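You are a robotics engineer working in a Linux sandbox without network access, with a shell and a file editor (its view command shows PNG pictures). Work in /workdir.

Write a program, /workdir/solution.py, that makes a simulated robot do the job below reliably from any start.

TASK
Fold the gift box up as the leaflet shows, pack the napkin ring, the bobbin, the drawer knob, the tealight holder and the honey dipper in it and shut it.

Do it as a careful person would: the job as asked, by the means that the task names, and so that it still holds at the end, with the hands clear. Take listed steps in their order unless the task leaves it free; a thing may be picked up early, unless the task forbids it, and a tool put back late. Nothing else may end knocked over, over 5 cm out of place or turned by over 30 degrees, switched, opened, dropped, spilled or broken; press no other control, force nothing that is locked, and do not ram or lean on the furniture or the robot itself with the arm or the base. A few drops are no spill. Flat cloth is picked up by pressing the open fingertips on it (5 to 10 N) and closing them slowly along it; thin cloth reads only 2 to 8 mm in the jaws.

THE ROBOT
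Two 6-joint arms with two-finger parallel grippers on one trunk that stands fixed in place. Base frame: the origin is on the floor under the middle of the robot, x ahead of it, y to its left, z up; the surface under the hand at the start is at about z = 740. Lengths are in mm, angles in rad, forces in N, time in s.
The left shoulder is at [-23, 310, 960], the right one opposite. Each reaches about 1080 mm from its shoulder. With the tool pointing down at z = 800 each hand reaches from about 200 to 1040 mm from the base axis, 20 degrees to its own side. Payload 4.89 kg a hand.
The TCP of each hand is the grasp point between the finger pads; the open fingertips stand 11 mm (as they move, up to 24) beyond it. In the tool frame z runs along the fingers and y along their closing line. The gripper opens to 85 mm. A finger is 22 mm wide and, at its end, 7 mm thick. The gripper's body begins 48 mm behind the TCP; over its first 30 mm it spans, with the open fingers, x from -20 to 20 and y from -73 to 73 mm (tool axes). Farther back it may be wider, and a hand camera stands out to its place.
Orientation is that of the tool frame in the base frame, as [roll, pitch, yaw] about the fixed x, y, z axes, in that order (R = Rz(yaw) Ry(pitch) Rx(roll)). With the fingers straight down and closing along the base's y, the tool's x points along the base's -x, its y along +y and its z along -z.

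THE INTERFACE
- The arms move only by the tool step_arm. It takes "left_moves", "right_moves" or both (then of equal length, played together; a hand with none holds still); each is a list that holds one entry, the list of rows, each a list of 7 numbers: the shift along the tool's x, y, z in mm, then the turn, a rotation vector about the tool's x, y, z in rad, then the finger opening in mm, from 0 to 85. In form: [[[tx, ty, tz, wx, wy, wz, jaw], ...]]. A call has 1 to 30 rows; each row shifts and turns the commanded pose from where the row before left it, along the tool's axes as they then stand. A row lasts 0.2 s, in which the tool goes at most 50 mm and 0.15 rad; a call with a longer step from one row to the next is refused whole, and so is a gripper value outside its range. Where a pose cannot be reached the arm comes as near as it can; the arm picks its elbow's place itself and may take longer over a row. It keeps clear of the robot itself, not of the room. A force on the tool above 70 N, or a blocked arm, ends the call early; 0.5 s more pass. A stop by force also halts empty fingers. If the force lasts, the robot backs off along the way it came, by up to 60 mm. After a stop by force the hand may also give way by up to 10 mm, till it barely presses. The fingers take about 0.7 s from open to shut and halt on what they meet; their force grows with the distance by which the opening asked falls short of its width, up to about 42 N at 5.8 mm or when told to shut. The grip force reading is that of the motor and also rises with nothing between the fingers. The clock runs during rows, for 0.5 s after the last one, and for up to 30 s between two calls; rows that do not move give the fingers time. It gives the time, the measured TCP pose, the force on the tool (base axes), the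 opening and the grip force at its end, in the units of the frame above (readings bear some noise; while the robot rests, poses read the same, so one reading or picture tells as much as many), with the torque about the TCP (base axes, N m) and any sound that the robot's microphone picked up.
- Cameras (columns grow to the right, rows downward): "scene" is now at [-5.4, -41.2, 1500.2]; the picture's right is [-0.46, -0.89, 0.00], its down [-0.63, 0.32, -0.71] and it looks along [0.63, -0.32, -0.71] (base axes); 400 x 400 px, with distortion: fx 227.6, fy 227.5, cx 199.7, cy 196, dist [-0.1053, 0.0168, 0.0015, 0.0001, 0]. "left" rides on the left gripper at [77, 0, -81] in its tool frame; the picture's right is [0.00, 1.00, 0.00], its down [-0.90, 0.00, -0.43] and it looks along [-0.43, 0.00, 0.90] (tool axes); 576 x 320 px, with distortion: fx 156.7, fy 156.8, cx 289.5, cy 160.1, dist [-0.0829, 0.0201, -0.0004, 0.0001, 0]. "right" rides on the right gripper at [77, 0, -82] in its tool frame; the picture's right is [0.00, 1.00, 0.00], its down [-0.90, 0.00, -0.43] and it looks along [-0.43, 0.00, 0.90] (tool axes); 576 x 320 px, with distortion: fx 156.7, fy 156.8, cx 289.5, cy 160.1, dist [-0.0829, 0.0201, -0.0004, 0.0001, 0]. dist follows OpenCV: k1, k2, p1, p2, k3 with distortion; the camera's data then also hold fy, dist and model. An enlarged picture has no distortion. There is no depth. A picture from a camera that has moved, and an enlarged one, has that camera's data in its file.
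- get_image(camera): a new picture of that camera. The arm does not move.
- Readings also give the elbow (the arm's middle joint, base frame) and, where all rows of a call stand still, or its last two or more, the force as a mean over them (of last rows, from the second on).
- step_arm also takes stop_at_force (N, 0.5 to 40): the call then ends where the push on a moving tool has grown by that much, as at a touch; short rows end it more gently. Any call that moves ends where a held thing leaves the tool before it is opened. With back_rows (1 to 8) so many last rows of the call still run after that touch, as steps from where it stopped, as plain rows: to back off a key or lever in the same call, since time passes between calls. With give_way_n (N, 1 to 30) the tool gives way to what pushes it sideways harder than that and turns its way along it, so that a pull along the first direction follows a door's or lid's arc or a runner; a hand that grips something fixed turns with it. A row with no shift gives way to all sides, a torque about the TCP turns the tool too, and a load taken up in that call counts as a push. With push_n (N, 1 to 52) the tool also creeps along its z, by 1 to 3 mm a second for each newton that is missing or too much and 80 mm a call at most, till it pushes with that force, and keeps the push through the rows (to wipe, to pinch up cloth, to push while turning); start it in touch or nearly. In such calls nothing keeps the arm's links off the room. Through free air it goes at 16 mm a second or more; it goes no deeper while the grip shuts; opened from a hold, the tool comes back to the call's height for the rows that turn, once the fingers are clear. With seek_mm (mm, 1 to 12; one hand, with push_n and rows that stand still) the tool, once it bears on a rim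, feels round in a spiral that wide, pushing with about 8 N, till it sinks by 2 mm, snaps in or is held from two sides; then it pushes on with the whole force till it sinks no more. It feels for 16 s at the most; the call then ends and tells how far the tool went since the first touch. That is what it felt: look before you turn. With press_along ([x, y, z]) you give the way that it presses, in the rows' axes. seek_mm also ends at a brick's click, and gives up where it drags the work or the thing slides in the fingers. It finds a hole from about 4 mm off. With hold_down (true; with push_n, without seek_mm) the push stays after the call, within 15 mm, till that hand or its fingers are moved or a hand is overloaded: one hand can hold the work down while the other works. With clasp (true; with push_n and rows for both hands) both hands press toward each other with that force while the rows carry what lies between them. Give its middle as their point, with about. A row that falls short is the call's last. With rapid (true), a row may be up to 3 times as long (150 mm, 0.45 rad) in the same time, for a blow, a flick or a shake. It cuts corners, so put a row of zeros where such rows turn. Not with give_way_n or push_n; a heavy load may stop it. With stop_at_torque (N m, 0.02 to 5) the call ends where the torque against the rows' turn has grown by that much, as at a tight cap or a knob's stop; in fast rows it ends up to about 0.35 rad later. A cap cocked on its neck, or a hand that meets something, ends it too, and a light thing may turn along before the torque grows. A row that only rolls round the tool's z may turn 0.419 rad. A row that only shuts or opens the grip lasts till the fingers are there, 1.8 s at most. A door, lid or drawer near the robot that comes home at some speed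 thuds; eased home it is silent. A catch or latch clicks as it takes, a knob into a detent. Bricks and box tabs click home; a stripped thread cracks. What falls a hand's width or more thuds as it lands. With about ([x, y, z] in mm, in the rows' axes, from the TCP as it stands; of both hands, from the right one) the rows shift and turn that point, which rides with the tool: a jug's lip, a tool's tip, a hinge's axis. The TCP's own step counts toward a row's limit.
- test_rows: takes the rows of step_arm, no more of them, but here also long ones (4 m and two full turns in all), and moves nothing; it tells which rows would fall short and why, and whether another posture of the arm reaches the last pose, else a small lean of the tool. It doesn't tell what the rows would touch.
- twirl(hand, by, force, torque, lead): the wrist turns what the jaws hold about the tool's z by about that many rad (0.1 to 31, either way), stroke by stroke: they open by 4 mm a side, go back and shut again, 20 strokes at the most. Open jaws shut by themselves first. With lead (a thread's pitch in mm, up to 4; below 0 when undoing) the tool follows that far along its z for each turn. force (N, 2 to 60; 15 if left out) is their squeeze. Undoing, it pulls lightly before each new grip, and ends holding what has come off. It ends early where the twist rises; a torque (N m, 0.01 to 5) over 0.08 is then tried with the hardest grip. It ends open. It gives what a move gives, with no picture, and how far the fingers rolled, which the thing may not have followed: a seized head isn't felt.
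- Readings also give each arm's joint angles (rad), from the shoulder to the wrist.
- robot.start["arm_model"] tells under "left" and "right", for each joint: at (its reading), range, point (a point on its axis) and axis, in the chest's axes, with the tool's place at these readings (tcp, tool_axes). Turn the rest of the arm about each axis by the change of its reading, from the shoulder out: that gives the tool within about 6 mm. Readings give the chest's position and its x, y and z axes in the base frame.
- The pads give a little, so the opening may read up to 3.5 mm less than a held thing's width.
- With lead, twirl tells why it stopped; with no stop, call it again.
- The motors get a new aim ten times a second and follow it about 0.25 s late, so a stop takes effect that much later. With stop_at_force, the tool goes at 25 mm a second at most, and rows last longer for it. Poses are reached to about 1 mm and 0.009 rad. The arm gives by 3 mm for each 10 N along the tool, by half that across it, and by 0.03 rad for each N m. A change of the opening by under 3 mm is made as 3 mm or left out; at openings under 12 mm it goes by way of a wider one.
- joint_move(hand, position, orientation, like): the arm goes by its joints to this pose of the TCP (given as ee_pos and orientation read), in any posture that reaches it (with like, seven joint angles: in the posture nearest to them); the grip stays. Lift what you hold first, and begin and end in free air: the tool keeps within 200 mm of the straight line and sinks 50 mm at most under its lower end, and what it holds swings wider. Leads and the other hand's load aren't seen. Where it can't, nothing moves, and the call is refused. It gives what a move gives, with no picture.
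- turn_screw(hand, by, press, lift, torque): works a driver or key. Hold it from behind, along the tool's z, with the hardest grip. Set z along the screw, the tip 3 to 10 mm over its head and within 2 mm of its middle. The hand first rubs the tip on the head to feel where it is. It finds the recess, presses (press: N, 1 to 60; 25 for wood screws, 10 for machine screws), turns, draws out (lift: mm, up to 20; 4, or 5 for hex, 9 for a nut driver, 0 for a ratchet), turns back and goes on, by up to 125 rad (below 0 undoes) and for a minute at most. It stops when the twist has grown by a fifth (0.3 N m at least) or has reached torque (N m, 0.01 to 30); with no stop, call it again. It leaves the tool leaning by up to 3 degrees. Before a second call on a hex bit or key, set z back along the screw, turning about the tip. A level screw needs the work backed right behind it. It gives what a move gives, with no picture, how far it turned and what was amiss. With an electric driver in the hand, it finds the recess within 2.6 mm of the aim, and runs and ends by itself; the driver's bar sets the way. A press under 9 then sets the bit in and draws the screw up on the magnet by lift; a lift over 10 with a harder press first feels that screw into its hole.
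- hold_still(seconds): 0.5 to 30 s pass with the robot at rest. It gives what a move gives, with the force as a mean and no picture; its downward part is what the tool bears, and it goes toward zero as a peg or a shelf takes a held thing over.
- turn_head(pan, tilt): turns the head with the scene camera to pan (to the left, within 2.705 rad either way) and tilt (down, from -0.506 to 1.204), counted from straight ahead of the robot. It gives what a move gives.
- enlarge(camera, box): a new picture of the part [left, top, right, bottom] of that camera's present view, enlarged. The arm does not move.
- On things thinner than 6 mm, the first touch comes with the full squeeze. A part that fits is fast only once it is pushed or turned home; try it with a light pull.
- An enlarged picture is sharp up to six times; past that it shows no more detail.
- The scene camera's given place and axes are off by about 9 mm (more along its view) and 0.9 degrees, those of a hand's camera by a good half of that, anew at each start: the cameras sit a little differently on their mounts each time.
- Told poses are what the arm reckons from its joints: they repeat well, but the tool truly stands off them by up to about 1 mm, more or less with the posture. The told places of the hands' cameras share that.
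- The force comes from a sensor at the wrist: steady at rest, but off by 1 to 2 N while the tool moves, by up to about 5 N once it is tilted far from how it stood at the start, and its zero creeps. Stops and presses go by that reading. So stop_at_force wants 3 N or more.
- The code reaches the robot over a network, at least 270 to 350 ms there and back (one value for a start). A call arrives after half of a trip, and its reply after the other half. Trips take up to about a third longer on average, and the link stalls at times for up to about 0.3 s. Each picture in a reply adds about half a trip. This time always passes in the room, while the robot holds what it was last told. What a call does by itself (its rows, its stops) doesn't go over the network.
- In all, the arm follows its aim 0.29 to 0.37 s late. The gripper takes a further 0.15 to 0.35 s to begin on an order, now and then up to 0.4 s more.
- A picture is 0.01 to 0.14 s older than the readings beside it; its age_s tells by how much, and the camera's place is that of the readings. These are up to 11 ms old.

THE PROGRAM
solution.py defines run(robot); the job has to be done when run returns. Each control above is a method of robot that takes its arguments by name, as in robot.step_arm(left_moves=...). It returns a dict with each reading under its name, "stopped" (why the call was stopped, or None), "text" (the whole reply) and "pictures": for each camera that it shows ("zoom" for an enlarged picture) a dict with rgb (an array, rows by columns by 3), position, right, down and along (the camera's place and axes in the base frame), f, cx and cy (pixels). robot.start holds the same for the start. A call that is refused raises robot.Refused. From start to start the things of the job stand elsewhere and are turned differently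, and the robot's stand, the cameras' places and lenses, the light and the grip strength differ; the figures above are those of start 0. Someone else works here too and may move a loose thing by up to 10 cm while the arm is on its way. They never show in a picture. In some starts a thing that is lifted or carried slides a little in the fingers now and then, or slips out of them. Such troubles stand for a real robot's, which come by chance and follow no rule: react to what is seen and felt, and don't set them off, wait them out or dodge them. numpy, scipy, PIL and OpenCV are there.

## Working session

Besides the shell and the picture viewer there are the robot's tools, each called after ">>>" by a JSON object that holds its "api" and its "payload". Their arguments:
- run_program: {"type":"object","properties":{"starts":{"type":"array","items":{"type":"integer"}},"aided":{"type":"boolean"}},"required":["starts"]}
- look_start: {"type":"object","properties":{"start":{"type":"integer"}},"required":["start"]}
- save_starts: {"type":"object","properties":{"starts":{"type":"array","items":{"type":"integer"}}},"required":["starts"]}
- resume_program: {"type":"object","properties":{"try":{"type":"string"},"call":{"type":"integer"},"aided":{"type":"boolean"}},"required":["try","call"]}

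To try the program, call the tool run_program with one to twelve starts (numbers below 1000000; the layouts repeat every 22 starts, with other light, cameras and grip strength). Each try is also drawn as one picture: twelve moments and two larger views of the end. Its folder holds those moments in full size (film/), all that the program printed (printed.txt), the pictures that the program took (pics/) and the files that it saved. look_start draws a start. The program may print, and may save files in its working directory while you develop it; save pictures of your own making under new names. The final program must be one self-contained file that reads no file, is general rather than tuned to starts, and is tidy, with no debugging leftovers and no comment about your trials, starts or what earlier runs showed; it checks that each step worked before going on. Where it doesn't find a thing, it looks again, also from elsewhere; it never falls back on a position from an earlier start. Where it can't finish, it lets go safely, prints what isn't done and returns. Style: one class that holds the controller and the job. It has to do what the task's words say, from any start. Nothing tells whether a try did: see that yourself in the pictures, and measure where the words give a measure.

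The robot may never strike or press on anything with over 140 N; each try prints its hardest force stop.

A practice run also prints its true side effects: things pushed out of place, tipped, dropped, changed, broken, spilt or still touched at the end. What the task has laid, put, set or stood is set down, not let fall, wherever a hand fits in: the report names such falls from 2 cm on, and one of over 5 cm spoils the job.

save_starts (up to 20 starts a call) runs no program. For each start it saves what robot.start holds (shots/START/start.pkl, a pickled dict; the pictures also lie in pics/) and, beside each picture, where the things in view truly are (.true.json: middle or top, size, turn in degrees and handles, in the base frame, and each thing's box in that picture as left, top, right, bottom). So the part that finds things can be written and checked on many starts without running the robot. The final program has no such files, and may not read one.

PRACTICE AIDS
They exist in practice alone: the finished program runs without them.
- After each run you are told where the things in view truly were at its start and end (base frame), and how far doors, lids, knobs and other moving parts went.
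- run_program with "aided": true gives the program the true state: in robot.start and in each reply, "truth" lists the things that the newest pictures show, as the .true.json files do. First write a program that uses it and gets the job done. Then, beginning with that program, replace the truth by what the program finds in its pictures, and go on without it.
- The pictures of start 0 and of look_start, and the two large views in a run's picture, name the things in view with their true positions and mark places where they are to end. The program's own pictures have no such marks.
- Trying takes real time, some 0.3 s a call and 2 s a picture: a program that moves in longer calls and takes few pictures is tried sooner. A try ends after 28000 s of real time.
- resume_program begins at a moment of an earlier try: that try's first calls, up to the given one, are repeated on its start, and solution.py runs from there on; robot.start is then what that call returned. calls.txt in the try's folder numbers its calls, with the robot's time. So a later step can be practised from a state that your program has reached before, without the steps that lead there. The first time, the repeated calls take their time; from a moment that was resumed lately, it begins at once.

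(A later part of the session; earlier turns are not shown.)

```bash
cd /workdir/src; cat c_eyes.py; cat x28.py x27.py dev.py go.sh final.py
```

```text
    # ----- seeing -----

    def look(self, camera):
        """A picture with its camera's place, and the part of it that the arms leave clear."""
        picture = self.call("enlarge", camera=camera, box=FRAMING[camera])["pictures"]["zoom"]
        view = {"camera": camera, "rgb": cv2.GaussianBlur(picture["rgb"].astype(np.float32), (0, 0), 0.7),
                "place": np.array(picture["position"]), "f": picture["f"], "centre": np.array([picture["cx"], picture["cy"]]),
                "axes": np.column_stack([picture[key] for key in ("right", "down", "along")])}
        solids = []
        for hand in HANDS:
            ends = arm_shape(hand, self.joints(hand), self.aim[hand][2] and self.reading[hand + "_opening"])[2][0]
            first = FINGERS - 2 if hand == camera else 0
            solids += [(pair[:, None] + (radius + 4) * AROUND).reshape(-1, 3) for pair, radius in zip(ends[first:], RADII[first:])]
        view["clear"] = 1 - shadow(view, self.mounts[camera], solids)
        return view

    def view_of(self, target, distance, sight=-UP, wide=None, hands=HANDS):
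        """Takes a hand to where its camera sees target, as nearly as can be along sight, and looks."""
        poses = [(target - distance * axes @ SIGHT - axes @ CAMERA, axes, 85) for axes in LOOKING]
        costs = np.array([np.degrees(np.arccos(min(1, pose[1] @ SIGHT @ unit(sight)))) / 5 for pose in poses])
        costs += 0 if wide is None else np.array([4 - 4 * pose[1][:, 1] @ wide for pose in poses])
        found, obstacles = [], self.obstacles()
        for hand in hands:
            q, shapes, room = self.postures(hand, poses, obstacles)
            room = np.minimum(room, shapes[:, FINGERS:, 0, 2].min(1) - self.origin[2] - 50)
            effort = np.abs(q - self.joints(hand)).max(1)
            found += [(costs[k] + effort[k], hand, k) for k in np.flatnonzero(room > 18)]
        for _, hand, k in sorted(found)[:6]:
            try:
                self.travel({hand: poses[k], OTHER[hand]: self.resting(OTHER[hand])})
                return self.look(hand)
            except Trouble:
                continue
        return None

    def frames(self, folds=None, origin=None, axes=None):
        """The panels' turns and shifts into the base frame."""
        origin, axes = (self.origin, self.axes) if origin is None else (origin, axes)
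        return {name: (axes @ rotation, origin + axes @ shift) for name, (rotation, shift) in panel_frames(folds or self.folds).items()}

    def fit_box(self, views, loose=(), calibrate=False):
        """Fits the box's place and loose folds to its outline in the views; keeps them if the outline bears them out.

        Returns the share of the outline that agrees, or 0.
        """
        names = [name for name in PANELS if name in loose or abs(self.folds[name]) > 4 or name == "lid" and self.slope() > 10]
        cameras = sorted({view["camera"] for view in views})
        spread = np.r_[40, 40, 8, [8 if name in loose else 2.5 for name in names],
                       np.tile(np.repeat([5, 0.01] if calibrate else [1.3, 0.002], 3), len(cameras))]
        panels, points, _ = rim_points()

        def state(x):
            x = x * spread
            folds = {**self.folds, **{name: self.folds[name] + change for name, change in zip(names, x[3:])}}
            mounts = {**self.mounts, **{c: self.mounts[c] + change for c, change in zip(cameras, x[3 + len(names):].reshape(-1, 6))}}
            return folds, self.origin + [*x[:2], 0], turn(UP, x[2]) @ self.axes, mounts

        def misses(x):
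            *box, mounts = state(x)
            frames = self.frames(*box)
            return np.concatenate([((project(view, mounts[view["camera"]], placed(frames, panels[k], points[k])) - edge) * normals).sum(1)
                                   for view, (k, normals, edge, _) in zip(views, matches)])
        x = np.zeros(len(spread))
        for reach in (14, 8, 4, 3):
            *box, mounts = state(x)
            matches = [match_outline(view, mounts[view["camera"]], self.frames(*box), reach) for view in views]
            miss = misses(x)
            slopes = np.column_stack([(misses(x + step) - miss) / 1e-3 for step in 1e-3 * np.eye(len(x))])
            for _ in range(5):
                weights = 0.3 / (1 + (miss / (0.25 * reach)) ** 2)
                certainty = slopes.T @ (slopes * weights[:, None]) + np.eye(len(x))
                step = np.linalg.solve(certainty, slopes.T @ (weights * miss) + x)
                x, miss = x - step, miss - slopes @ step
        doubt = spread * np.sqrt(np.diag(np.linalg.inv(certainty)))
        rim = placed(self.frames(*state(x)[:3]), panels, points)
        allowed = [np.maximum(1.3, 1.8 * view["f"] / np.linalg.norm(rim[m[0]] - view["place"], axis=1)) for view, m in zip(views, matches)]
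        agreed = [part.sum() for part in np.split(np.abs(miss) < np.concatenate(allowed), np.cumsum([len(m[0]) for m in matches])[:-1])]
        self.note = (list(zip(agreed, [m[3] for m in matches])), doubt[:3], [doubt[3 + names.index(n)] for n in loose])
        if any(count < 0.55 * m[3] - 12 for count, m in zip(agreed, matches)) or sum(agreed) < 50 or (doubt[:3] > [3, 3, 0.8]).any():
            return 0
        folds, *place, mounts = state(x)
        self.relocate(*place)
        self.folds.update({name: folds[name] for name in loose})
        if calibrate:
            self.mounts = mounts
        return sum(agreed) / sum(m[3] for m in matches)

    def seek_box(self, views, span):
        """Finds the box afresh in the views, turned by up to span either way."""
        for step in (4, 2):
            headings = heading_of(self.axes[:, 0]) + np.arange(-span, span + 1, step)
            share, origin, heading = search_box(views, self.mounts, self.folds, self.origin, headings)
            if share < 0.25:
                return False
            self.relocate(origin, turn(UP, heading))
            span = 4
        return True

    def corners(self):
        return outline_of("base", panel_frames({})) @ self.axes.T + self.origin

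    def shift_from(self, corners):
        return np.linalg.norm(self.corners() - corners, axis=1).max()

    def check_place(self):
        """Makes sure that the hands' cameras show the box where it is thought to be."""
        place, before = (self.origin, self.axes), self.corners()
        there = self.trusting or self.fit_box([self.look(hand) for hand in HANDS]) and self.shift_from(before) < 8
        self.relocate(*place)
        self.trusting = False
        if not there:
            raise Astray("the box is not where it was")

    def inspect(self, guesses=(), y=80, first_sight=-UP):
        """Looks at the box, that far along it, for its place and the angles of the panels that are guessed."""
        self.let_go()
        self.folds.update(guesses)
        sloping = bool(10 < self.slope() < 70)
        y, loose = min(y, 170), {*guesses, *("back wall", "lid") * (sloping or "lid" in guesses)}
        for sight, distance in ((first_sight, 300), (-UP, 400), (Y - 2 * UP, 380), (X - 2 * UP, 440), (-Y - 2 * UP, 380)):
            view = self.view_of(y * Y, distance + max(60 * (not guesses), 80 * sloping), sight, Y)
            if view and self.rocked and self.scan_folds(view, "base")["base"] > 0.5 * self.slope():
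                self.press_base()
                continue
            self.rocked &= not view
            for afresh in (False, True) * bool(view):
                self.folds.update(guesses)
                if afresh and not self.seek_box([view], 40):
                    break
                if self.fit_folds(view, guesses, loose):
                    return
        raise Trouble("the box is not to be seen")

    def fit_folds(self, view, guessed, loose):
        """Fits the box from the guessed angles and from the best ones of a scan; keeps the scan's unless they agree clearly less."""
        share = self.fit_box([view], loose)
        if not guessed:
            return share
        folds, place = dict(self.folds), (self.origin, self.axes)
        for name in guessed:
            self.folds.update(self.scan_folds(view, *["back wall"] * (name == "lid"), name))
        scanned = self.fit_box([view], loose)
        if share > max(0.8, scanned + 0.06):
            self.folds = folds
            self.relocate(*place)
            return share
        return scanned

    def scan_folds(self, view, *names):
        """The angles at which panels best cover the card in a picture; an ear over the flat card shows by its darker face."""
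        mount, light, name = self.mounts[view["camera"]], view["rgb"].sum(-1), names[-1]
        card = np.clip((warmth(view["rgb"]) - 0.06) * 30, -1, 1) * view["clear"] * (light > 60)
        flat = [solid for other, solid in zip(PANELS, panel_solids(self.frames())) if other != name and np.ptp(solid[:, 2]) < 12]
        dark = np.clip((0.88 - light / cv2.morphologyEx(light + 1, cv2.MORPH_CLOSE, np.ones((25, 25)))) * 12, -1, 1)
        dark *= view["clear"] * shadow(view, mount, flat) * ("ear" in name)

        def score(folds):
            solids = panel_solids(self.frames({**self.folds, **folds}))
            own = shadow(view, mount, [solids[list(PANELS).index(name)]])
            return (shadow(view, mount, solids) * card).sum() + (own * dark).sum() - 0.5 * abs(folds[name] - self.folds[name])
        angles = range(-72 if "ear" in name else 0, 130, 3) if len(names) == 1 else range(0, 97, 6)
        return max((dict(zip(names, choice)) for choice in itertools.product(angles, repeat=len(names))), key=score)

    def survey(self):
        """Finds the blank, learns from it how the cameras sit, and maps the table."""
        self.origin = 700 * X + TABLE * UP
        for pan in (None, 0.0, 0.7, -0.7):
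            if pan is not None:
                self.travel({hand: self.resting(hand) for hand in HANDS})
                self.call("turn_head", pan=pan, tilt=0.75)
            glances = [self.look(camera) for camera in ("scene", *HANDS)]
            if not self.seek_box(glances, 180):
                continue
            views = []
            for hand, (y, distance, sight, wide) in itertools.product(HANDS, SURVEY):
                views.append(self.view_of(y * Y, distance, np.array(sight), np.array(wide), [hand]))
            views = [view for view in views if view] + [self.look("scene")]
            if self.seek_box(views, 40) and self.fit_box(views, calibrate=True):
                self.map_table(views)
                along = np.cross(UP, self.edge[0])
                for far in (330, 560):    # the table where the lid will lie, and behind it
                    target = (self.workplace() + far * along + 40 * self.edge[0] - self.origin) @ self.axes
                    views += [view for view in [self.view_of(target, 400, wide=along @ self.axes)] if view]
                self.map_table(views)
                return self.find_things(THINGS, views)
        raise Trouble("the blank is not to be seen")

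    def map_table(self, views):
        """Maps the table's front edge, its free top, and how far each place is from other things that stand on it."""
        apart = distance_from(footprint(self.folds, self.origin, self.axes))
        looks = bare_table([overhead(view, self.mounts[view["camera"]], self.origin[2]) for view in views], (apart > 20) & (apart < 150))
        bare = np.nansum(looks, 0) > 0.45 * np.isfinite(looks).sum(0)
        labels = cv2.connectedComponents(cv2.morphologyEx(bare.astype(np.uint8), cv2.MORPH_OPEN, disc(10)) | (apart < 16))[1]
        top = labels == labels[apart == 0][0]
        self.edge = normal, offset = strongest_edge(looks, (apart < 25) | (apart > 400) | (distance_from(top) > 20), np.arange(-80, 80, 0.5))
        depth, along = GRID @ normal[:2] - offset, GRID @ np.cross(UP, normal)[:2]
        beyond = (depth < 8) | (along < np.percentile(along[top & (depth > 30)], 1) + 8)
        free = cv2.morphologyEx((top | beyond).astype(np.uint8), cv2.MORPH_CLOSE, disc(45))
        self.top = (free > 0) & ~beyond
        self.clutter = distance_from(1 - free) - distance_from(free)

    def spot_things(self, names, views, area):
        """The patches of wood in an area that the other things do not account for."""
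        known = [capsule_of(name, *place) for name, place in self.things.items() if name not in names]
        return wooden_things(views, self.mounts, self.frames(), self.origin[2] + 13, area, known)

    def find_things(self, names, views=()):
        """Looks over the table until each of these things is found."""
        views, targets = list(views), [self.things[name][0] for name in names if name in self.things]
        self.things = {name: place for name, place in self.things.items() if name not in names}
        normal, along = self.edge[0], np.cross(UP, self.edge[0])
        targets += [self.workplace() + inward * normal + aside * along for inward, aside in SEARCH]
        for count, target in enumerate(targets):
            views += [view for view in [self.view_of((target - self.origin) @ self.axes * [1, 1, 0], 360)] if view]
            patches = self.spot_things(names, views, distance_from(self.top) < 20)
            costs = np.array([[unlikeness(name, patch) + np.linalg.norm(patch["centre"] - self.workplace()) / 900 for patch in patches] for name in names])
            rows, columns = linear_sum_assignment(costs)
            self.note = costs[rows, columns]; self.S('things %s' % self.note)
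            if len(rows) == len(names) and costs[rows, columns].max() < 2 + 0.22 * count:
                self.things.update({name: (patches[k]["centre"], patches[k]["heading"]) for name, k in zip(names, columns)})
                return
        raise Trouble("not all the things are to be seen")

    def refind(self, name, views, reach=45):
        """Takes a thing's place from close views; returns how far it was from where it was thought to be."""
        centre, heading = self.things[name]
        patches = self.spot_things([name], views, np.linalg.norm(GRID - centre[:2], axis=-1) < reach + THINGS[name][0] / 2 + 12)
        costs = [unlikeness(name, patch) + np.linalg.norm(patch["centre"] - centre) / reach for patch in patches]
        self.note = costs
        if min(costs, default=9) > 3:
            return np.inf
        patch = patches[np.argmin(costs)]
        self.things[name] = patch["centre"], patch["heading"]
        return np.linalg.norm(capsule_of(name, *self.things[name])[0][:, None] - capsule_of(name, centre, heading)[0], axis=-1).min(1).max()
_Dev=Dev
class Dev(_Dev):
    """Staged faults."""
    def __init__(s,robot):
        super().__init__(robot)
        s.rng=np.random.default_rng(int(abs(sum(robot.start['left_ee_pos'])*1000+sum(robot.start['pictures']['scene']['position'])*77777))+SEED if 'pictures' in robot.start else SEED)
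        labels=list(FOLDS)+['shut']+list(THINGS)[1:3]
        s.shove={l:bool(s.rng.random()<BLIND) for l in s.rng.choice(labels,NBOX,replace=False)}
        s.lost=set(s.rng.choice(list(THINGS),NLOST,replace=False)); s.drop={n:float(s.rng.choice(WHERE)) for n in s.rng.choice(list(THINGS),NDROP,replace=False)}
        s.dropping=None; s.staging=False
        log('PRINT faults',s.shove,s.lost,s.drop)
    def mark(s,label):
        super().mark(label)
        if label in s.shove:
            blind=s.shove.pop(label); old=(s.origin,s.axes); things=dict(s.things)
            for _ in range(200):
                sh=level(s.rng.uniform(0,360))*s.rng.uniform(40,100)
                fp=np.max([footprint(s.folds,s.origin+k*sh,s.axes) for k in (0.3,0.6,1)],0); ap=distance_from(fp)
                if (s.origin+sh)@s.edge[0]-s.edge[1]>65 and (fp*(s.clutter<5)).sum()<10 and all(s.least_of(ap,n,*s.thing(n))>8 for n in s.things if not s.is_inside(n)): break
            else: return
            try: s.drag_blank(sh)
            except Trouble as e: log('PRINT stage failed',e); return
            s.travel({h:s.resting(h) for h in HANDS})
            s.origin,s.axes=old; s.things=things; s.trusting=blind
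            log('PRINT SHOVED',sh@s.axes,'blind' if blind else '')
    def carry(s,name,places):
        if name in s.lost and not s.is_inside(name):
            s.lost.discard(name); c,h=s.things[name]
            for _ in range(50):
                sh=level(s.rng.uniform(0,360))*s.rng.uniform(20,100); s.things[name]=(c+sh,h+s.rng.uniform(-30,30))
                if s.gap_to_others(name,*s.thing(name))>15 and min(np.linalg.norm(c+sh-shoulder(h_)) for h_ in HANDS)<1040 and s.least_of(distance_from(footprint(s.folds,s.origin,s.axes)),name,*s.thing(name))>15: break
            log('PRINT LOST',name,sh)
        s.dropping=name if name in s.drop else None
        return super().carry(name,places)
    def travel(s,goals):
        if s.loads and s.dropping:
            k=s.drop.pop(s.dropping); name=s.dropping; s.dropping=None; (h,g),=goals.items(); a=s.aimed(h)
            tw=Rotation.from_matrix(a[1].T@g[1]).as_rotvec()
            mid=hover((a[0]+k*(g[0]-a[0]),a[1]@Rotation.from_rotvec(k*tw).as_matrix(),0),85)
            try:
                if k: super().travel({h:mid})
            except Trouble: pass
            j=s.reading[h+'_opening']; p=s.aimed(h)
            s.play({h:[(*p[:2],min(85,j+10))]*4}); s.play({h:[(*p[:2],0)]*3})
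            log('PRINT DROPPED',name,k,p[0])
            raise Trouble('a move was stopped: staged')
        return super().travel(goals)
    def find_things(s,names,views=()):
        super().find_things(names,views)
        if len(names)==1: log('PRINT found',names[0],s.thing(names[0])[0],(s.things[names[0]][0]-s.truth[names[0]]['centre']),'tilt',s.truth[names[0]].get('tilt'))
SEED,NBOX,BLIND,NLOST,NDROP,WHERE=1,2,0.0,2,2,(0,0.35,0.6,0.8,1)
def print(*a): log('PRINT',*a); builtins.print(*a)
def run(robot):
    extra='left_ee_pos' not in robot.start
    if extra: robot.start=robot.hold_still(seconds=0.5)
    s=Dev(robot)
    global FROM
    if FROM: _,n,FROM,blob=min(BLOBS,key=lambda b:abs(b[0]-robot.start['time_s'])); s.restore(blob); s.ncall=n+extra
    if FROM and s.settled is None: s.settled=s.corners()
    def marked(label,f):
        def g(): s.mark(label); return f()
        return g
    all_=[(d.replace('fold the ','').replace('pack the ','').replace(' the lid','').replace('find the blank and the things','survey'),f,p) for d,f,p in s.steps()]
    L=[a[0] for a in all_]; alias={'front':'front wall'}
    part=[(l,marked(l,f),p) for l,f,p in all_[L.index(alias.get(FROM,FROM)) if FROM else 0:L.index(alias.get(UNTIL,UNTIL))+1 if UNTIL else None]]
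    s.steps=lambda: list(part)
    try:
        s.run(); s.mark('end'); s.call('get_image',camera='scene'); s.shown={}; s.S('final')
    except BaseException: log(traceback.format_exc())
import builtins, pickle, time, traceback, os
np.set_printoptions(precision=1,suppress=True,linewidth=220,legacy='1.25')
_LOG=open('log.txt','w')
def log(*a): builtins.print(*a,file=_LOG,flush=True)
SHORT={n:''.join(w[0] for w in n.split()).upper() if ' ' in n else n for n in PANELS}
SHORT.update({'lid flap':'flap','right lid wing':'RW','left lid wing':'LW'})
PIV={'left side':(-96.5,0),'right side':(96.5,0),'back wall':(0,101.7),'front wall':(0,-101.7),'lid':(0,149.6),'lid flap':(0,342.6),'left lid wing':(-92,246.5),'right lid wing':(92,246.5),'wall top':(0,-149.5),'inner wall':(0,-156.2)}
STATE=('origin','axes','folds','aim','holder','mounts','edge','top','clutter','things','clicks','true','settled','rocked')
CHEAT=False; TAB=True
class Dev(GiftBoxJob):
    ncall=0; note=0; nview=0
    def __init__(s,robot):
        s.truth={}; s.true={}; s.tp=None; s.shown={}; super().__init__(robot); s.take(robot.start)
    def take(s,r):
        T={t['name']:t for t in r.get('truth') or []}; s.truth.update(T)
        for t in T.values():
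            if 'now' in t: s.true[t['name'][9:]]=t['now']
        if 'gift box' in T:
            g=T['gift box']; F=panel_frames(s.true); P=[(0,0)]; Q=[g['centre'][:2]]
            for n,p in PIV.items():
                if 'gift box '+n in T: R,t=F[n]; P.append((R@[*p,1.5]+t)[:2]); Q.append(T['gift box '+n]['pivot'][:2])
            P=np.array(P,float);Q=np.array(Q,float); a=g['yaw']
            if len(P)>=4:
                p=P-P.mean(0);q=Q-Q.mean(0); a=np.degrees(np.arctan2((p[:,0]*q[:,1]-p[:,1]*q[:,0]).sum(),(p*q).sum()))
            B=turn(UP,a); s.tp=np.r_[Q.mean(0)-B[:2,:2]@P.mean(0),740],a,g['tilt']
    def call(s,control,**a):
        r=super().call(control,**a); s.take(r); s.ncall+=1
        ex=[l[:300] for l in r['text'].split('\n') if l and not l.startswith(('left_','right_','chest','head','time_s','left joints','right joints'))]
        ex=[l for l in ex if 'the force on the tool changed' not in l or 'heard' in l]
        ex=[l for l in ex if not l.startswith('stops so far')]
        if ex and control in('step_arm','hold_still'): log('   !',r.get('time_s'),*ex)
        return r
    def look(s,camera):
        v=super().look(camera); v['id']=s.ncall
        pickle.dump({'view':{**v,'rgb':v['rgb'].round().astype('u1'),'clear':np.packbits(v['clear'])},'true':dict(s.true),'tp':s.tp,'truth':dict(s.truth),**{k:getattr(s,k) for k in ('origin','axes','folds','mounts','things')}},open('v%03d.pkl'%s.ncall,'wb'))
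        return v
    def off(s):
        return 'd%s %.1f'%(((s.tp[0]-s.origin)@s.axes)[:2],wrapped(s.tp[1]-heading_of(s.axes[:,0])))+(' tilt%d'%s.tp[2] if s.tp[2] else '') if s.tp else ''
    def S(s,tag):
        if tag.endswith('!'): s.call('get_image',camera='scene')
        o=['%-8s'%tag,'#%d'%s.ncall,s.reading['time_s']]
        for h in HANDS:
            if h==s.holder: o+=['hold%.0f'%s.force(h)[2]]
            elif s.pose(h)[0][2]<260: o+=[h[0].upper(),s.pose(h)[0],'F',s.force(h).round().astype(int),'j%.0f'%s.reading[h+'_opening']]
        o+=[s.off(),' '.join('%s=%.0f'%(SHORT[k],v) for k,v in s.true.items() if abs(v-s.shown.get(k,0))>1.5)]
        if s.true.get('wall top',0)+s.true.get('inner wall',0)>130 and TAB:
            R,t=panel_frames(s.true)['inner wall']
            if not s.true.get('right lid wing',0)>20: o+=['tab',(R@[0,-204.9,1.5]+t)[1:]+[101.7,0]]
        s.shown.update({k:v for k,v in s.true.items() if abs(v-s.shown.get(k,0))>1.5})
        log(*o)
    def fit_box(s,views,loose=(),calibrate=False):
        ok=super().fit_box(views,loose,calibrate)
        log('   fit',[v['id'] for v in views],'ok' if ok else 'FAILED',*s.note[:2],s.off(),*['%s %.0f(%.0f)+-%.1f'%(SHORT[n],s.folds[n],s.true.get(n,-999),d) for n,d in zip(loose,s.note[2])],'|',*['%s %.0f(%.0f)'%(SHORT[n],s.folds[n],v) for n,v in s.true.items() if abs(v-s.folds[n])>4 and n not in loose])
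        return ok
    def plan(s,*a,**k):
        t=time.process_time(); r=super().plan(*a,**k)
        d='keep'
        if r[2]:
            z=r[2][1][:,2]; d='spot %s az %.0f tilt %.0f'%(contact(r[2])[:2],heading_of(-z)%360,np.degrees(np.arccos(-z[2])))
        log('plan',r[0],r[1],d,'room %.0f'%s.note,'cpu %.1f'%(time.process_time()-t)); return r
    def find_things(s,names,views=()):
        super().find_things(names,views); log('   found',*[(n[:6],(s.things[n][0]-s.truth[n]['centre'])[:2]) for n in names if n in s.truth])
    def inspect(s,guesses=(),*a):
        super().inspect(guesses,*a)
        bad={n:v for n,v in s.true.items() if abs(v-s.folds[n])>10 and n in guesses}
        if bad: log('   WRONG',{n:(round(s.folds[n]),v) for n,v in bad.items()})
    def mark(s,label):
        log('== %s  #%d t=%.0f cpu=%.0f'%(label,s.ncall,s.reading['time_s'],time.process_time()))
        pickle.dump({k:getattr(s,k) for k in STATE}|{'top':None if s.top is None else np.packbits(s.top),'clutter':None if s.top is None else s.clutter.clip(-300,300).astype('i2')},open('s%03d.pkl'%s.ncall,'wb'))
    def restore(s,blob):
        import base64,zlib
        s.__dict__.update(pickle.loads(zlib.decompress(base64.b64decode(blob)))); s.shown=dict(s.true)
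        if s.top is not None: s.top=np.unpackbits(s.top)[:s.clutter.size].reshape(s.clutter.shape)>0; s.clutter=s.clutter.astype('f4')
#!/bin/bash
# go.sh xfile [run,run.. label] [until]: builds solution.py; with runs+label it resumes from that mark
cd /workdir/src
python3 - "$@" <<'PY'
import sys,re,zlib,base64
a=sys.argv[1:]+[None]*4
x,runs,label,until=a[:4]
o='FROM=None;UNTIL=%r\n'%(until or None)
if runs and runs!='-':
    o='FROM=%r;UNTIL=%r;BLOBS=[]\n'%(label,until or None)
    for run in runs.split(','):
        run,*at=run.split('#')
        m=[l for l in open('/workdir/runs/%s/log.txt'%run) if l.startswith('== ') and ('  #%s '%at[0] in l if at else l.startswith('== %s  '%label))][-1]
        n=int(re.search(r'#(\d+)',m)[1]); t=int(re.search(r't=(\d+)',m)[1])
        o+='BLOBS.append((%d,%d,%r,%r))\n'%(t,n,m[3:].split('  ')[0],base64.b64encode(zlib.compress(open('/workdir/runs/%s/s%03d.pkl'%(run,n),'rb').read())))
        print('resume',run,'call',n,'t',t)
open('/tmp/opt.py','w').write(o)
PY
./mk.sh /tmp/opt.py $1
import re
s=''.join(open(f).read() for f in ('a_head.py','a_see.py','b_motion.py','c_eyes.py','c_fold.py','d_move.py','e_job.py'))
out=[]
for l in s.split('\n'):
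    t=l.strip()
    if t.startswith(('self.S(','self.note =')) or t.startswith('if ') and ': self.S(' in t: continue
    out.append(re.sub(r'; self\.S\(.*$','',l))
s=re.sub(r'\n{4,}','\n\n\n','\n'.join(out)).rstrip()+'\n\n\ndef run(robot):\n    GiftBoxJob(robot).run()\n'
assert 'self.S(' not in s and 'self.note ' not in s
compile(s,'solution.py','exec')
open('/workdir/solution.py','w').write(s)
```

```bash
cd /workdir/src; cat a_see.py; cat b_motion.py
```

```text
AROUND = unit([p for p in itertools.product((-1, 0, 1), repeat=3) if any(p)])


def camera_pose(view, mount):
    return view["place"] + view["axes"] @ mount[:3], view["axes"] @ Rotation.from_rotvec(mount[3:]).as_matrix()


def project(view, mount, points):
    """Columns and rows at which points show in a picture."""
    place, axes = camera_pose(view, mount)
    local = (points - place) @ axes
    return view["f"] * local[..., :2] / np.maximum(local[..., 2:], 5) + view["centre"]


def sample(image, pixels, border=0):
    pixels = np.clip(pixels, -1e4, 1e4).astype(np.float32)
    return cv2.remap(image, pixels[..., 0], pixels[..., 1], cv2.INTER_LINEAR, borderValue=border)


def shadow(view, mount, solids, scale=1):
    """The part of a picture that convex solids, given by their corners, cover."""
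    place, axes = camera_pose(view, mount)
    mask = np.zeros(np.multiply(view["rgb"].shape[:2], scale), np.uint8)
    for corners in solids:
        corners = corners[(corners - place) @ axes[:, 2] > 12]
        if len(corners) > 2:
            pixels = (project(view, mount, corners) + 0.5) * scale - 0.5
            cv2.fillConvexPoly(mask, cv2.convexHull(np.round(8 * pixels).astype(np.int32)), 1, shift=3)
    return mask


def warmth(rgb):
    """How far toward the brown of card and wood each pixel's colour lies; the table and the floor are at or below 0."""
    return (rgb[..., 0] - rgb[..., 2]) / (rgb.sum(-1) + 30)


def panel_solids(frames):
    return [np.vstack([outline_of(name, frames, z) for z in (0, CARD)]) for name in PANELS]


@functools.cache
def rim_points():
    """Points along the edges of both faces of each panel: its index, the point, and a point just further on."""
    rows = []
    for index, (*_, outline) in enumerate(PANELS.values()):
        for (a, b), z in itertools.product(zip(np.array(outline), np.roll(outline, 1, 0)), (0, CARD)):
            count = int(np.linalg.norm(b - a) / 4)
            for k in (np.arange(count) + 0.5) / max(count, 1):
                rows.append([index, *(a + k * (b - a)), z, *(a + k * (b - a) + unit(b - a)), z])
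    rows = np.array(rows)
    return rows[:, 0].astype(int), rows[:, 1:4], rows[:, 4:]


def placed(frames, panels, points):
    rotations, shifts = (np.array([frames[name][k] for name in PANELS])[panels] for k in (0, 1))
    return np.einsum("nij,nj->ni", rotations, points) + shifts


def match_outline(view, mount, frames, reach):
    """Pairs points on the box's outline with the card's edge, sought up to reach pixels off.

    Returns their indices among the rim points, outward normals and edge pixels, and how many points were sought.
    """
    panels, points, further = rim_points()
    pixels = project(view, mount, placed(frames, panels, points))
    along = project(view, mount, placed(frames, panels, further)) - pixels
    normals = unit(along[:, ::-1] * [1, -1] + 1e-9)
    cover = shadow(view, mount, panel_solids(frames), 3)

    def covered(offsets):
        return sample(cover, 3 * (pixels[:, None] + normals[:, None] * np.reshape(offsets, (-1, 1))) + 1, 1) > 0
    normals[covered([1.5])[:, 0]] *= -1
    keep = ~covered([0.6, 1.5, 3, 5]).any(1) & covered([-0.8, -1.5]).all(1) & (np.linalg.norm(along, axis=1) > 0.15)
    keep &= sample(view["clear"], pixels[:, None] + normals[:, None] * np.c_[[-3, 0, 3]]).all(1)
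    index, pixels, normals = np.flatnonzero(keep), pixels[keep], normals[keep]
    if not len(index):
        return index, normals, pixels, 0
    steps = np.arange(-reach - 2, reach + 2.1, 0.5)
    lines = pixels[:, None] + normals[:, None] * steps[:, None]
    colours, clear = sample(view["rgb"], lines), sample(view["clear"], lines)
    brown, warm = colours[..., 0] - colours[..., 2], warmth(colours)
    fall = brown[:, 2:-6] - brown[:, 6:-2]
    valid = (warm[:, :-8] - warm[:, 8:] > 0.07) & (warm[:, :-8] > 0.08) & (warm[:, 8:] < 0.09) & (clear[:, :-8] & clear[:, 8:] > 0)
    steps = steps[4:-4]
    peak = np.where(valid, fall * (1.3 - np.abs(steps) / reach), 0).argmax(1)
    near = np.abs(np.arange(len(steps)) - peak[:, None]) <= 4
    weights = np.maximum(fall - 0.5 * (fall * near).max(1, keepdims=True), 0) * near
    found = valid.any(1) & (weights.sum(1) > 0)
    offsets = (weights[found] @ steps) / weights[found].sum(1)
    return index[found], normals[found], pixels[found] + normals[found] * offsets[:, None], len(index)


CELL = 4.0
GRID = np.stack(np.meshgrid(np.arange(0, 1500, CELL), np.arange(-1100, 1100, CELL), indexing="ij"), -1)


def cell_of(points):
    """Column and row of level places on maps of the table."""
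    return (np.asarray(points)[..., 1::-1] - GRID[0, 0, ::-1]) / CELL


def overhead(view, mount, height):
    """A picture laid onto the level plane at that height: its colours, and where the robot is not in the way."""
    points = np.dstack([GRID, np.full(GRID.shape[:2], height)])
    pixels = project(view, mount, points)
    colours = sample(view["rgb"], pixels)
    steep = np.linalg.norm(GRID - view["place"][:2], axis=-1) < 2.2 * (view["place"][2] - height)
    return colours, (sample(view["clear"], pixels) > 0) & (colours.sum(-1) > 110) & steep


def footprint(folds, origin, axes, eye=None):
    """The cells of the table that the box covers, from above or as seen from eye."""
    mask = np.zeros(GRID.shape[:2], np.uint8)
    for corners in panel_solids(panel_frames(folds)):
        corners = corners @ axes.T + origin
        if eye is not None:
            corners = eye + (corners - eye) * (eye[2] - origin[2]) / np.maximum(eye[2] - corners[:, 2:], 50)
        cv2.fillConvexPoly(mask, cv2.convexHull(np.round(cell_of(corners)).astype(np.int32)), 1)
    return mask


def disc(radius):
    return cv2.getStructuringElement(cv2.MORPH_ELLIPSE, (2 * int(radius / CELL) + 1,) * 2)


def distance_from(mask):
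    return CELL * cv2.distanceTransform((mask == 0).astype(np.uint8), cv2.DIST_L2, 5)


def search_box(views, mounts, folds, origin, headings):
    """Where the box, thought to be near origin, fits the pictures best: the share that agrees, origin and heading."""
    votes = []
    for view in views:
        colours, seen = overhead(view, mounts[view["camera"]], origin[2])
        votes.append(np.pad(np.clip((warmth(colours) - 0.07) * 25, -1, 1) * seen, 120))
    column, row = np.round(cell_of(origin)).astype(int)
    best = (-np.inf,)
    for heading in headings:
        scores, total = 0, 0
        for view, vote in zip(views, votes):
            shape = np.pad(footprint(folds, origin, turn(UP, heading), view["place"]), 120)[row:row + 241, column:column + 241]
            stencil = np.where(shape, 1.0, -1.0 * (distance_from(shape) < 40)).astype(np.float32)
            scores, total = scores + cv2.matchTemplate(vote, stencil, cv2.TM_CCORR), total + np.abs(stencil).sum()
        best = max(best, (scores.max() / total, heading, *np.unravel_index(scores.argmax(), scores.shape)))
    return best[0], np.r_[GRID[best[2:]], origin[2]], best[1]


def bare_table(maps, near):
    """For each map how much each cell looks like the table's top, from 0 to 1, its colour taken around near."""
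    looks = []
    for colours, seen in maps:
        weight = cv2.GaussianBlur(seen.astype(np.float32), (0, 0), 1.2)
        tint = cv2.GaussianBlur(warmth(colours) * seen, (0, 0), 1.2) / np.maximum(weight, 0.01)
        around = tint[near & seen & (tint < 0.06)]
        if len(around) > 300:
            looks.append(np.where(weight > 0.9, np.clip(1 - (tint - np.percentile(around, 30)) / 0.04, 0, 1), np.nan))
    return np.array(looks)


def strongest_edge(looks, skip, headings):
    """The straight line along which the table most clearly begins: its inward normal and offset."""
    slopes = np.stack(np.gradient(looks, axis=(1, 2)), -1)
    slopes = np.nansum(slopes, 0) / np.maximum(np.isfinite(slopes).sum(0), 1)
    strong = (np.linalg.norm(slopes, axis=-1) > 0.06) & ~skip
    best = (0,)
    for heading in headings:
        normal = np.array([cos(heading), sin(heading)])
        votes = np.bincount(np.round(GRID[strong] @ normal / 2 + 1000).astype(int), slopes[strong] @ normal)
        votes = np.convolve(votes, [1, 2, 3, 4, 3, 2, 1], "same")
        best = max(best, (votes.max(), heading, 2.0 * (votes.argmax() - 1000)))
    return np.array([cos(best[1]), sin(best[1]), 0]), best[2]


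def smoothed(values, weights, sigma):
    weights = weights.astype(np.float32)
    return cv2.GaussianBlur(values * weights, (0, 0), sigma) / np.maximum(cv2.GaussianBlur(weights, (0, 0), sigma), 1e-4)


def outlined(view, floor):
    """The pixels within sharp outlines on the box's floor, where the walls' shade makes colour a poor guide."""
    slope = np.hypot(*np.gradient(cv2.GaussianBlur(np.log(view["rgb"] + 15), (0, 0), 1), axis=(0, 1))).max(-1)
    edges = cv2.morphologyEx((slope > 0.04) * floor, cv2.MORPH_CLOSE, np.ones((3, 3)))
    filled = cv2.drawContours(0 * edges, cv2.findContours(edges, cv2.RETR_EXTERNAL, cv2.CHAIN_APPROX_NONE)[0], -1, 1, -1)
    return cv2.erode(filled, np.ones((5, 5))) > 0


def wood_in(view, mount, frames):
    """The pixels of a picture that show wood rather than the table or the card, and those where wood could show."""
    tint, light, solids = warmth(view["rgb"]), view["rgb"].sum(-1), panel_solids(frames)
    card, raised = shadow(view, mount, solids), [solid for solid in solids if np.ptp(solid[:, 2]) > 15]
    clear = (view["clear"] > 0) & (cv2.dilate(shadow(view, mount, raised), np.ones((7, 7))) == 0)
    inner = (cv2.erode(card, np.ones((7, 7))) > 0) & clear & (light > 110)
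    bare = cv2.dilate(card, np.ones((7, 7))) == 0
    wood = tint > np.percentile(tint[(view["clear"] > 0) & (light > 110)], 10) + 0.09
    if raised:
        floor = shadow(view, mount, [solids[0].mean(0) + 0.91 * (solids[0] - solids[0].mean(0))]) * clear
        wood = wood & bare | outlined(view, floor)
    elif inner.sum() > 200:
        plain = inner & (np.abs(tint - np.median(tint[inner])) < 0.025)
        for _ in range(2):
            usual = smoothed(light, plain, 14)
            plain &= light < 1.12 * usual
        wood &= bare | (tint > np.median(tint[inner]) + 0.04) | (light > 1.17 * usual) | (light < 0.45 * usual)
    return wood.astype(np.uint8), clear.astype(np.uint8)


def wooden_things(views, mounts, frames, height, area, known):
    """What shows as wood at that height in an area of the table, apart from known capsules: place, size and colour of each."""
    corner, size = GRID[area].min(0) - 40, np.ptp(GRID[area], axis=0) + 80
    grid = corner + np.stack(np.meshgrid(np.arange(0, size[0], 1.5), np.arange(0, size[1], 1.5), indexing="ij"), -1)
    points = np.dstack([grid, np.full(grid.shape[:2], height)])
    votes, seen, colours = 0, 0, 0
    for view in views:
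        mount = mounts[view["camera"]]
        pixels, sight = project(view, mount, points), points - view["place"]
        wood, clear = wood_in(view, mount, frames)
        weight = sample(clear, pixels) * unit(sight)[..., 2] ** 2 / np.linalg.norm(sight, axis=-1)
        wood = cv2.morphologyEx(wood, cv2.MORPH_CLOSE, np.ones((3, 3)))
        votes, seen = votes + weight * sample(wood.astype(np.float32), pixels), seen + weight
        colours = colours + weight[..., None] * sample(view["rgb"], pixels)
    mask, allowed = (votes > 0.6 * seen).astype(np.uint8), sample(area.astype(np.uint8), cell_of(grid))
    for ends, radius in known:
        cv2.line(mask, *np.round((ends[:, :2] - corner) / 1.5).astype(int)[:, ::-1].tolist(), 0, int(2 * (radius + 5) / 1.5))
    cut = cv2.dilate((seen == 0).astype(np.uint8), np.ones((5, 5)))
    mask = cv2.morphologyEx(mask, cv2.MORPH_OPEN, cv2.getStructuringElement(cv2.MORPH_ELLIPSE, (3, 3)))
    patches = []
    for contour in cv2.findContours(mask, cv2.RETR_EXTERNAL, cv2.CHAIN_APPROX_NONE)[0]:
        rows, columns = contour[:, 0, 1], contour[:, 0, 0]
        centre, sides, angle = cv2.minAreaRect(grid[rows, columns].astype(np.float32))
        if 24 < max(sides) < 150 and 12 < min(sides) < 75 and allowed[rows, columns].mean() > 0.8 and cut[rows, columns].mean() < 0.1:
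            inside = cv2.drawContours(np.zeros_like(mask), [contour], -1, 1, -1) > 0
            patches.append({"centre": np.r_[centre, height], "length": max(sides) + 1.5, "width": min(sides) + 1.5,
                            "heading": angle + 90 * (sides[1] > sides[0]), "colour": np.median(colours[inside] / seen[inside, None], 0)})
    return patches


def unlikeness(name, patch):
    """How much a patch differs from a thing in size and colour; under 1 is a good likeness."""
    length, width, light, tint = THINGS[name]
    return np.linalg.norm([(patch["length"] - length - 7) / 16, (patch["width"] - width - 2) / 12,
                           np.log(patch["colour"].sum() / light) / 0.5, (warmth(patch["colour"]) - tint) / 0.12])


def capsule_of(name, centre, heading):
    """The ends and radius of a capsule around a thing, in the frame of its centre."""
    length, width = THINGS[name][:2]
    return centre + np.outer([-0.5, 0.5], (length - width) * level(heading)), width / 2


class GiftBoxJob:
    """The controller of both arms, what it knows of the table, and the job."""

    def __init__(self, robot):
        self.robot = robot
        self.reading = robot.start
        self.origin, self.axes = TABLE * UP, np.eye(3)
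        self.folds = dict.fromkeys(PANELS, 0.0)
        self.aim = {hand: self.base_pose(hand) for hand in HANDS}
        self.holder, self.loads = None, {}    # the hand that presses the box down; capsules, in tool axes, around what hands carry
        self.mounts = {camera: np.zeros(6) for camera in (*HANDS, "scene")}
        self.edge, self.top, self.clutter = None, None, None
        self.things = {}
        self.clicks = 0
        self.settled, self.trusting = None, False
        self.rocked = False    # whether the base may be up in the air, after the lid was held flat
        self.whim, self.dice = 0, np.random.default_rng(0)    # after a failure the choice of postures is varied

    # ----- readings and moves -----

    def to_base(self, pose):
        return self.origin + self.axes @ pose[0], self.axes @ pose[1], pose[2]

    def to_box(self, pose):
        return (pose[0] - self.origin) @ self.axes, self.axes.T @ pose[1], pose[2]

    def relocate(self, origin, axes):
        """Takes this as the box's place, and moves the things that lie in it along."""
        inside = {name: self.thing(name) for name in self.things if self.is_inside(name)}
        self.origin, self.axes = origin, axes
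        for name, place in inside.items():
            self.note_thing(name, *place)

    def base_pose(self, hand):
        axes = Rotation.from_euler("xyz", self.reading[hand + "_orientation"]).as_matrix()
        return np.array(self.reading[hand + "_ee_pos"]), axes, float(np.clip(self.reading[hand + "_opening"], 0, 85))

    def pose(self, hand):
        return self.to_box(self.base_pose(hand))

    def aimed(self, hand):
        return self.to_box(self.aim[hand])
< truncated lines 292-332 >
...d", reply["text"])
            if not stop and not short:
                first += 30
                continue
            for hand in paths:
                self.resync(hand)
            if "passed its limit" in stop or "blocked" in stop:
                raise Trouble("a hand ran into something")
            if short and (float(short[2]) > 15 or float(short[3]) > 0.12):
                raise OutOfReach("a hand could not reach its place")
            if "left the tool" in stop and not options.get("rapid"):
                first += int(re.search(r"row (\d+)", stop)[1]) - 1
            elif short and "force" not in stop:
                first = 1 + min(range(first + int(short[1]) - 1, min(first + 30, length)),
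                                key=lambda k: sum(np.linalg.norm(path[k][0] - self.pose(hand)[0]) for hand, path in paths.items()))
            else:
                return stop
            for hand, path in paths.items():
                lead = between(self.aimed(hand), path[first:first + 1], 12)[:-1]
                if lead:
                    self.play({hand: lead})
        return None

    def stroke(self, hand, *legs, **options):
        """Moves a hand along legs, each the longest row and then the poses to go through."""
        path = [self.aimed(hand)]
        for step, *poses in legs:
            path += between(path[-1], poses, step)
        return self.play({hand: path[1:]}, **options)

    # ----- keeping clear -----

    def slope(self):
        """The angle at which the open lid stands, seen from the back wall's crease."""
        return self.folds["back wall"] + 0.75 * self.folds["lid"]

    def lid_held_flat(self):
        """The folds while a hand presses the lid to the table, which rocks the base up."""
        return {"base": self.slope(), "back wall": self.slope(), "lid": 0}

    def obstacles(self, *states, without=None):
        """Capsules around the things and along the edges of raised panels, as they stand or in other states of the folds."""
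        ends = [np.zeros((2, 3))]
        for state in states or [{}] + [self.lid_held_flat()] * self.rocked:
            frames = panel_frames({**self.folds, **state})
            for name in PANELS:
                corners = outline_of(name, frames)
                if corners[:, 2].max() > 8:
                    corners = corners @ self.axes.T + self.origin
                    ends += list(np.stack([corners, np.roll(corners, 1, 0)], 1))
                    if name == "lid":
                        ends += [corners[[0, 2]], corners[[1, 3]]]
        capsules = [(edge, 2) for edge in np.unique(np.round(ends), axis=0)]
        capsules += [capsule_of(name, *place) for name, place in self.things.items() if name != without]
        return np.array([c[0] for c in capsules]), np.array([c[1] for c in capsules])

    def room(self, q, ends, obstacles=None):
        """How far each posture stays from joint stops, the arm itself, its stand, the table and what is on it."""
        high = ends[..., 2] - self.origin[2]
        stand = np.maximum(ends[..., 0] - 160, ends[..., 2] - 797) - RADII[:, None]
        table = high if self.edge is None else np.clip(self.edge[1] - 10 - ends @ self.edge[0], high, high + 25)
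        rooms = [400 * np.minimum(q - JOINT_LOW, JOINT_HIGH - q).min(1), 100 * q[:, 2] ** 2 - 3,
                 stand[:, 3:].min((1, 2)), (table - RADII[:, None])[:, :FINGERS - 2].min((1, 2)),
                 gaps(ends[:, 6:11], RADII[6:11], ends[:, [0, 1, 3]], RADII[[0, 1, 3]])]
        if self.clutter is not None:
            away = sample(self.clutter, cell_of(np.nan_to_num(ends)).reshape(len(q), -1, 2), 500).reshape(high.shape)
            rooms.append((np.maximum(0.87 * away + 0.5 * np.maximum(high - 30, 0), high - 330) - RADII[:, None]).min((1, 2)))
        if obstacles is not None:
            rooms.append(gaps(ends[:, 1:], RADII[1:], *obstacles))
        return np.nan_to_num(np.min(rooms, 0), nan=-99)

    def postures(self, hand, poses, obstacles=None):
        """Joint angles, shape and room of an arm for each pose."""
        q = self.joints(hand, poses)
        shapes = arm_shape(hand, q, [pose[2] for pose in poses])[2]
        return q, shapes, self.room(q, shapes, obstacles)

    def workable(self, hand, ways, obstacles=None):
        """For each way (a list of poses) that a hand can follow: its index, shapes, room and the travel to its start."""
        if not ways:
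            return []
        found, now = [], self.joints(hand)[0]
        q, shapes, rooms = self.postures(hand, [pose for way in ways for pose in way], obstacles)
        for index, rows in enumerate(np.split(np.arange(len(q)), np.cumsum([len(way) for way in ways])[:-1])):
            if rooms[rows].min() > 0 and np.abs(np.diff(q[rows], axis=0)).max(initial=0) < 2:
                effort = np.abs(q[rows[0]] - now).max() + self.whim * self.dice.random()
                found.append((index, shapes[rows], rooms[rows].min(), effort))
        return found

    def choose(self, ways, costs):
        """The hand and the way of working alone that leave the most room for the least cost and travel."""
        scores, obstacles = [], self.obstacles()
        for hand in HANDS:
            clear = {index: room for index, _, room, _ in self.workable(hand, [way[:2] for way in ways], obstacles)}
            scores += [(min(room, clear[index], 24) - effort - costs[index], hand, index)
                       for index, _, room, effort in self.workable(hand, ways) if index in clear]
        if not scores:
            raise Trouble("neither hand can work there")
        return max(scores)[1:]

    def is_free(self, courses, standing, jaws, obstacles, margin=34):
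        """Whether the hands can follow these courses at the same time while the rest stand as given."""
        length = max(map(len, courses.values()))
        shapes, least = {}, []
        for hand in HANDS:
            q = np.vstack([standing[hand], *courses.get(hand, [])])
            q = np.column_stack([np.interp(np.arange(0, length + 0.1, 1 / 3), range(len(q)), c) for c in q.T])
            tcp, axes, shapes[hand] = arm_shape(hand, q, jaws[hand])
            if hand in courses:
                rooms = [self.room(q, shapes[hand], obstacles), shapes[hand][:, FINGERS:, 0, 2].min(1) - TABLE - 45]
                if hand in self.loads:
                    ends, radius = self.loads[hand]
                    ends = tcp[:, None] + ends @ axes.transpose(0, 2, 1)
                    rooms += [ends[..., 2].min(1) - radius - TABLE - 45, gaps(ends[:, None], np.array([radius + 6]), *obstacles)]
                least.append((np.min(rooms, 0), min(14, 0.7 * margin)))
        least.append((gaps(shapes["left"], RADII, shapes["right"], RADII), margin))
        return all(room.min() >= min(wanted, room[0] - 2, room[-1] - 2) for room, wanted in least)

    def route(self, hand, standing, goal, jaws, obstacles, margin):
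        """A free course for one hand: straight, by way of one other posture, or backing off at both ends."""
        start = standing[hand]
        middle = (start + goal) / 2
        ways = [[start, goal]]
        detours = [np.array([pan, -back, 0.3 * back, -0.7 * back, 0, 0]) for back in (0.2, 0.45, 0.8) for pan in (0, -0.3, -0.7, 0.3)]
        ways += [[start, np.r_[(middle + detour)[:5], blend[5]], goal] for detour in detours for blend in (middle, start, goal)]
        backs = [np.array([pan, -back, 1.6 * back, 0.6 * back, 0, 0]) for back in (0.15, 0.4) for pan in (0, -0.25)] + detours[:4]
        ways += [way for back in backs for way in ([start, goal + back, goal], [start, start + back, goal], [start, start + back, goal + back, goal])]
        for way in ways:
            course = joint_course(hand, way)
            if self.is_free({hand: course}, standing, jaws, obstacles, margin):
                return course
        return None

    def resting(self, hand):
        """A pose high on the hand's own side, out of the other hand's way."""
        return self.to_box((np.array([400, -560.0 * SIDE[hand], 1130]), tool_axes(-UP, y=Y), self.aim[hand][2]))

    def travel(self, goals):
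        """Takes hands through free air to their goal poses, together where they can."""
        if self.holder in goals:
            self.let_go()
        obstacles = self.obstacles()
        jaws = {hand: max(self.aim[hand][2], goals.get(hand, self.aim[hand])[2]) for hand in HANDS}
        start = {hand: self.joints(hand)[0] for hand in HANDS}
        ends = {hand: self.joints(hand, [pose])[0] for hand, pose in goals.items()}
        if any(np.isnan(q).any() for q in ends.values()):
            raise Trouble("a place is out of reach")
        stages = [{hand: joint_course(hand, [start[hand], q]) for hand, q in ends.items()}]
        if not self.is_free(stages[0], start, jaws, obstacles) or self.meet({**start, **ends}, jaws):
            orders = [[(hand, ends[hand]) for hand in order] for order in itertools.permutations(ends)]
            for hand in HANDS:
                if hand != self.holder and OTHER[hand] in ends:
                    aside = (hand, self.joints(hand, [self.resting(hand)])[0])
                    orders.append([aside, (OTHER[hand], ends[OTHER[hand]])] + [(hand, ends.get(hand))] * (hand in ends))
            for margin, order in itertools.product((34, 12), orders):
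                standing, stages = dict(start), []
                for hand, q in order:
                    course = self.route(hand, standing, q, jaws, obstacles, margin)
                    standing[hand] = q
                    if course is None or self.meet(standing, jaws):
                        break
                    stages.append({hand: course})
                else:
                    break
            else:
                raise Trouble("there is no free way for the arms")
        for stage in stages:
            paths = {}
            for hand, course in stage.items():
                tcp, axes, _ = arm_shape(hand, np.vstack([course, course[-1]]))
                paths[hand] = [self.to_box((*pose, goals.get(hand, self.aim[hand])[2])) for pose in zip(tcp, axes)]
            stop = self.play(paths, rapid=True)
            if stop:
                raise Trouble("a move was stopped: " + stop)
            for hand in stage:
                if np.linalg.norm(self.base_pose(hand)[0] - self.aim[hand][0]) > 2:
                    self.S('TRAVELOFF %s %s' % (hand, self.pose(hand)[0] - self.aimed(hand)[0]))
                    self.resync(hand)

    @staticmethod
    def meet(standing, jaws):
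        left, right = (arm_shape(hand, standing[hand], jaws[hand])[2] for hand in HANDS)
        return gaps(left, RADII, right, RADII)[0] < 0

    # ----- one hand holds, the other works -----

    def clear_of(self, pose):
        """The pose lifted clear of the box's walls and, beyond them, of the sloping lid."""
        return hover(pose, 85 + np.clip(contact(pose)[1] - 101.7, 0, 280) * sin(min(self.slope(), 40)))

    def let_go(self):
        """Lifts the hands that are down at the box, the holding one last."""
        for hand in sorted(HANDS, key=lambda hand: hand == self.holder):
            if self.clear_of(self.pose(hand))[0][2] > self.pose(hand)[0][2] + 15:
                self.resync(hand)
                pose = self.aimed(hand)
                with contextlib.suppress(OutOfReach):
                    self.stroke(hand, (30, with_lid(hover(pose, 85), self.slope()) if hand == self.holder else self.clear_of(pose)))
                self.resync(hand)

    def lower(self, hand, *poses):
        """Takes a hand down gently through poses in which it should touch nothing."""
        if self.stroke(hand, (5, *poses), stop_at_force=8):
            raise Trouble("something is in a hand's way")

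    def press(self, hand, force):
        """Has a hand press down and go on pressing."""
        along = [float(v) for v in -UP @ self.aim[hand][1]]
        for _ in range(3):
            self.play({hand: [self.aimed(hand)] * 4}, push_n=force, hold_down=True, press_along=along)
            self.resync(hand)
            self.holder = hand
            if self.force(hand)[2] > 0.5 * force - 3:
                return
        raise Trouble("the holding hand found nothing to press on")

    def plan(self, ways, costs, spots, sweeps):
        """Chooses a hand, a way for it to work (a list of poses) and a pose for the other hand to hold the box in."""
        best, obstacles = (0, None), self.obstacles(*sweeps)
        holds = [touching(np.array([*spot, CARD]), axes) for spot in spots for axes in HOLDING]
        for hand in HANDS:
            works, other = self.workable(hand, ways), OTHER[hand]
            q, shape, room = self.postures(other, holds)
            _, above, room_above = self.postures(other, [with_lid(hover(pose, 85), self.slope()) for pose in holds])
            keep = np.flatnonzero(np.minimum(room, room_above) > 0)
            if not works or not len(keep):
                continue
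            room = np.min([room[keep], room_above[keep], gaps(shape[keep], RADII + SLACK, *obstacles), gaps(above[keep], RADII, *self.obstacles())], 0)
            effort = np.abs(q[keep] - self.joints(other)).max(1) + self.whim * self.dice.random(len(keep))
            for index, work, work_room, work_effort in works:
                worth = 100 - effort - work_effort - costs[index]
                hopeful = np.flatnonzero((room > 0) & (worth + np.minimum(room, min(work_room, 24)) > best[0] + 0.5))
                if not len(hopeful):
                    continue
                apart = np.minimum(gaps(shape[keep[hopeful], None], RADII + np.maximum(SLACK, 0), work[None], RADII + np.maximum(SLACK, 0)).min(1),
                                   gaps(above[keep[hopeful]], RADII, work[:1], RADII))
                least = np.minimum(np.minimum(room[hopeful], apart - 6), min(work_room, 24))
                score = np.where(least > 0, worth[hopeful] + least, 0)
                if score.max() > best[0]:
                    best = (score.max(), (hand, index, holds[keep[hopeful[score.argmax()]]]))
                    self.note = least[score.argmax()]
        if best[1] is None:
            raise Trouble("the two hands find no room to work together")
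        return best[1]

    def set_up(self, way, options, spots, force, sweeps=(), cost=lambda option: 0):
        """Puts one hand down on the box and the other at the start of way(option); returns that hand and option."""
        ways = [way(option) for option in options]
        hand, index, hold = self.plan(ways, [cost(option) for option in options], spots, sweeps)
        self.travel({hand: ways[index][0], OTHER[hand]: with_lid(hover(hold, 85), self.slope())})
        self.check_place()
        self.rocked = spots is LID_SPOTS
        self.lower(OTHER[hand], *[with_lid(shifted(hold, 5 * UP), angle) for angle in np.linspace(self.slope(), 0, 4)])
        self.press(OTHER[hand], force)
        self.S('held')
        return hand, options[index]
```

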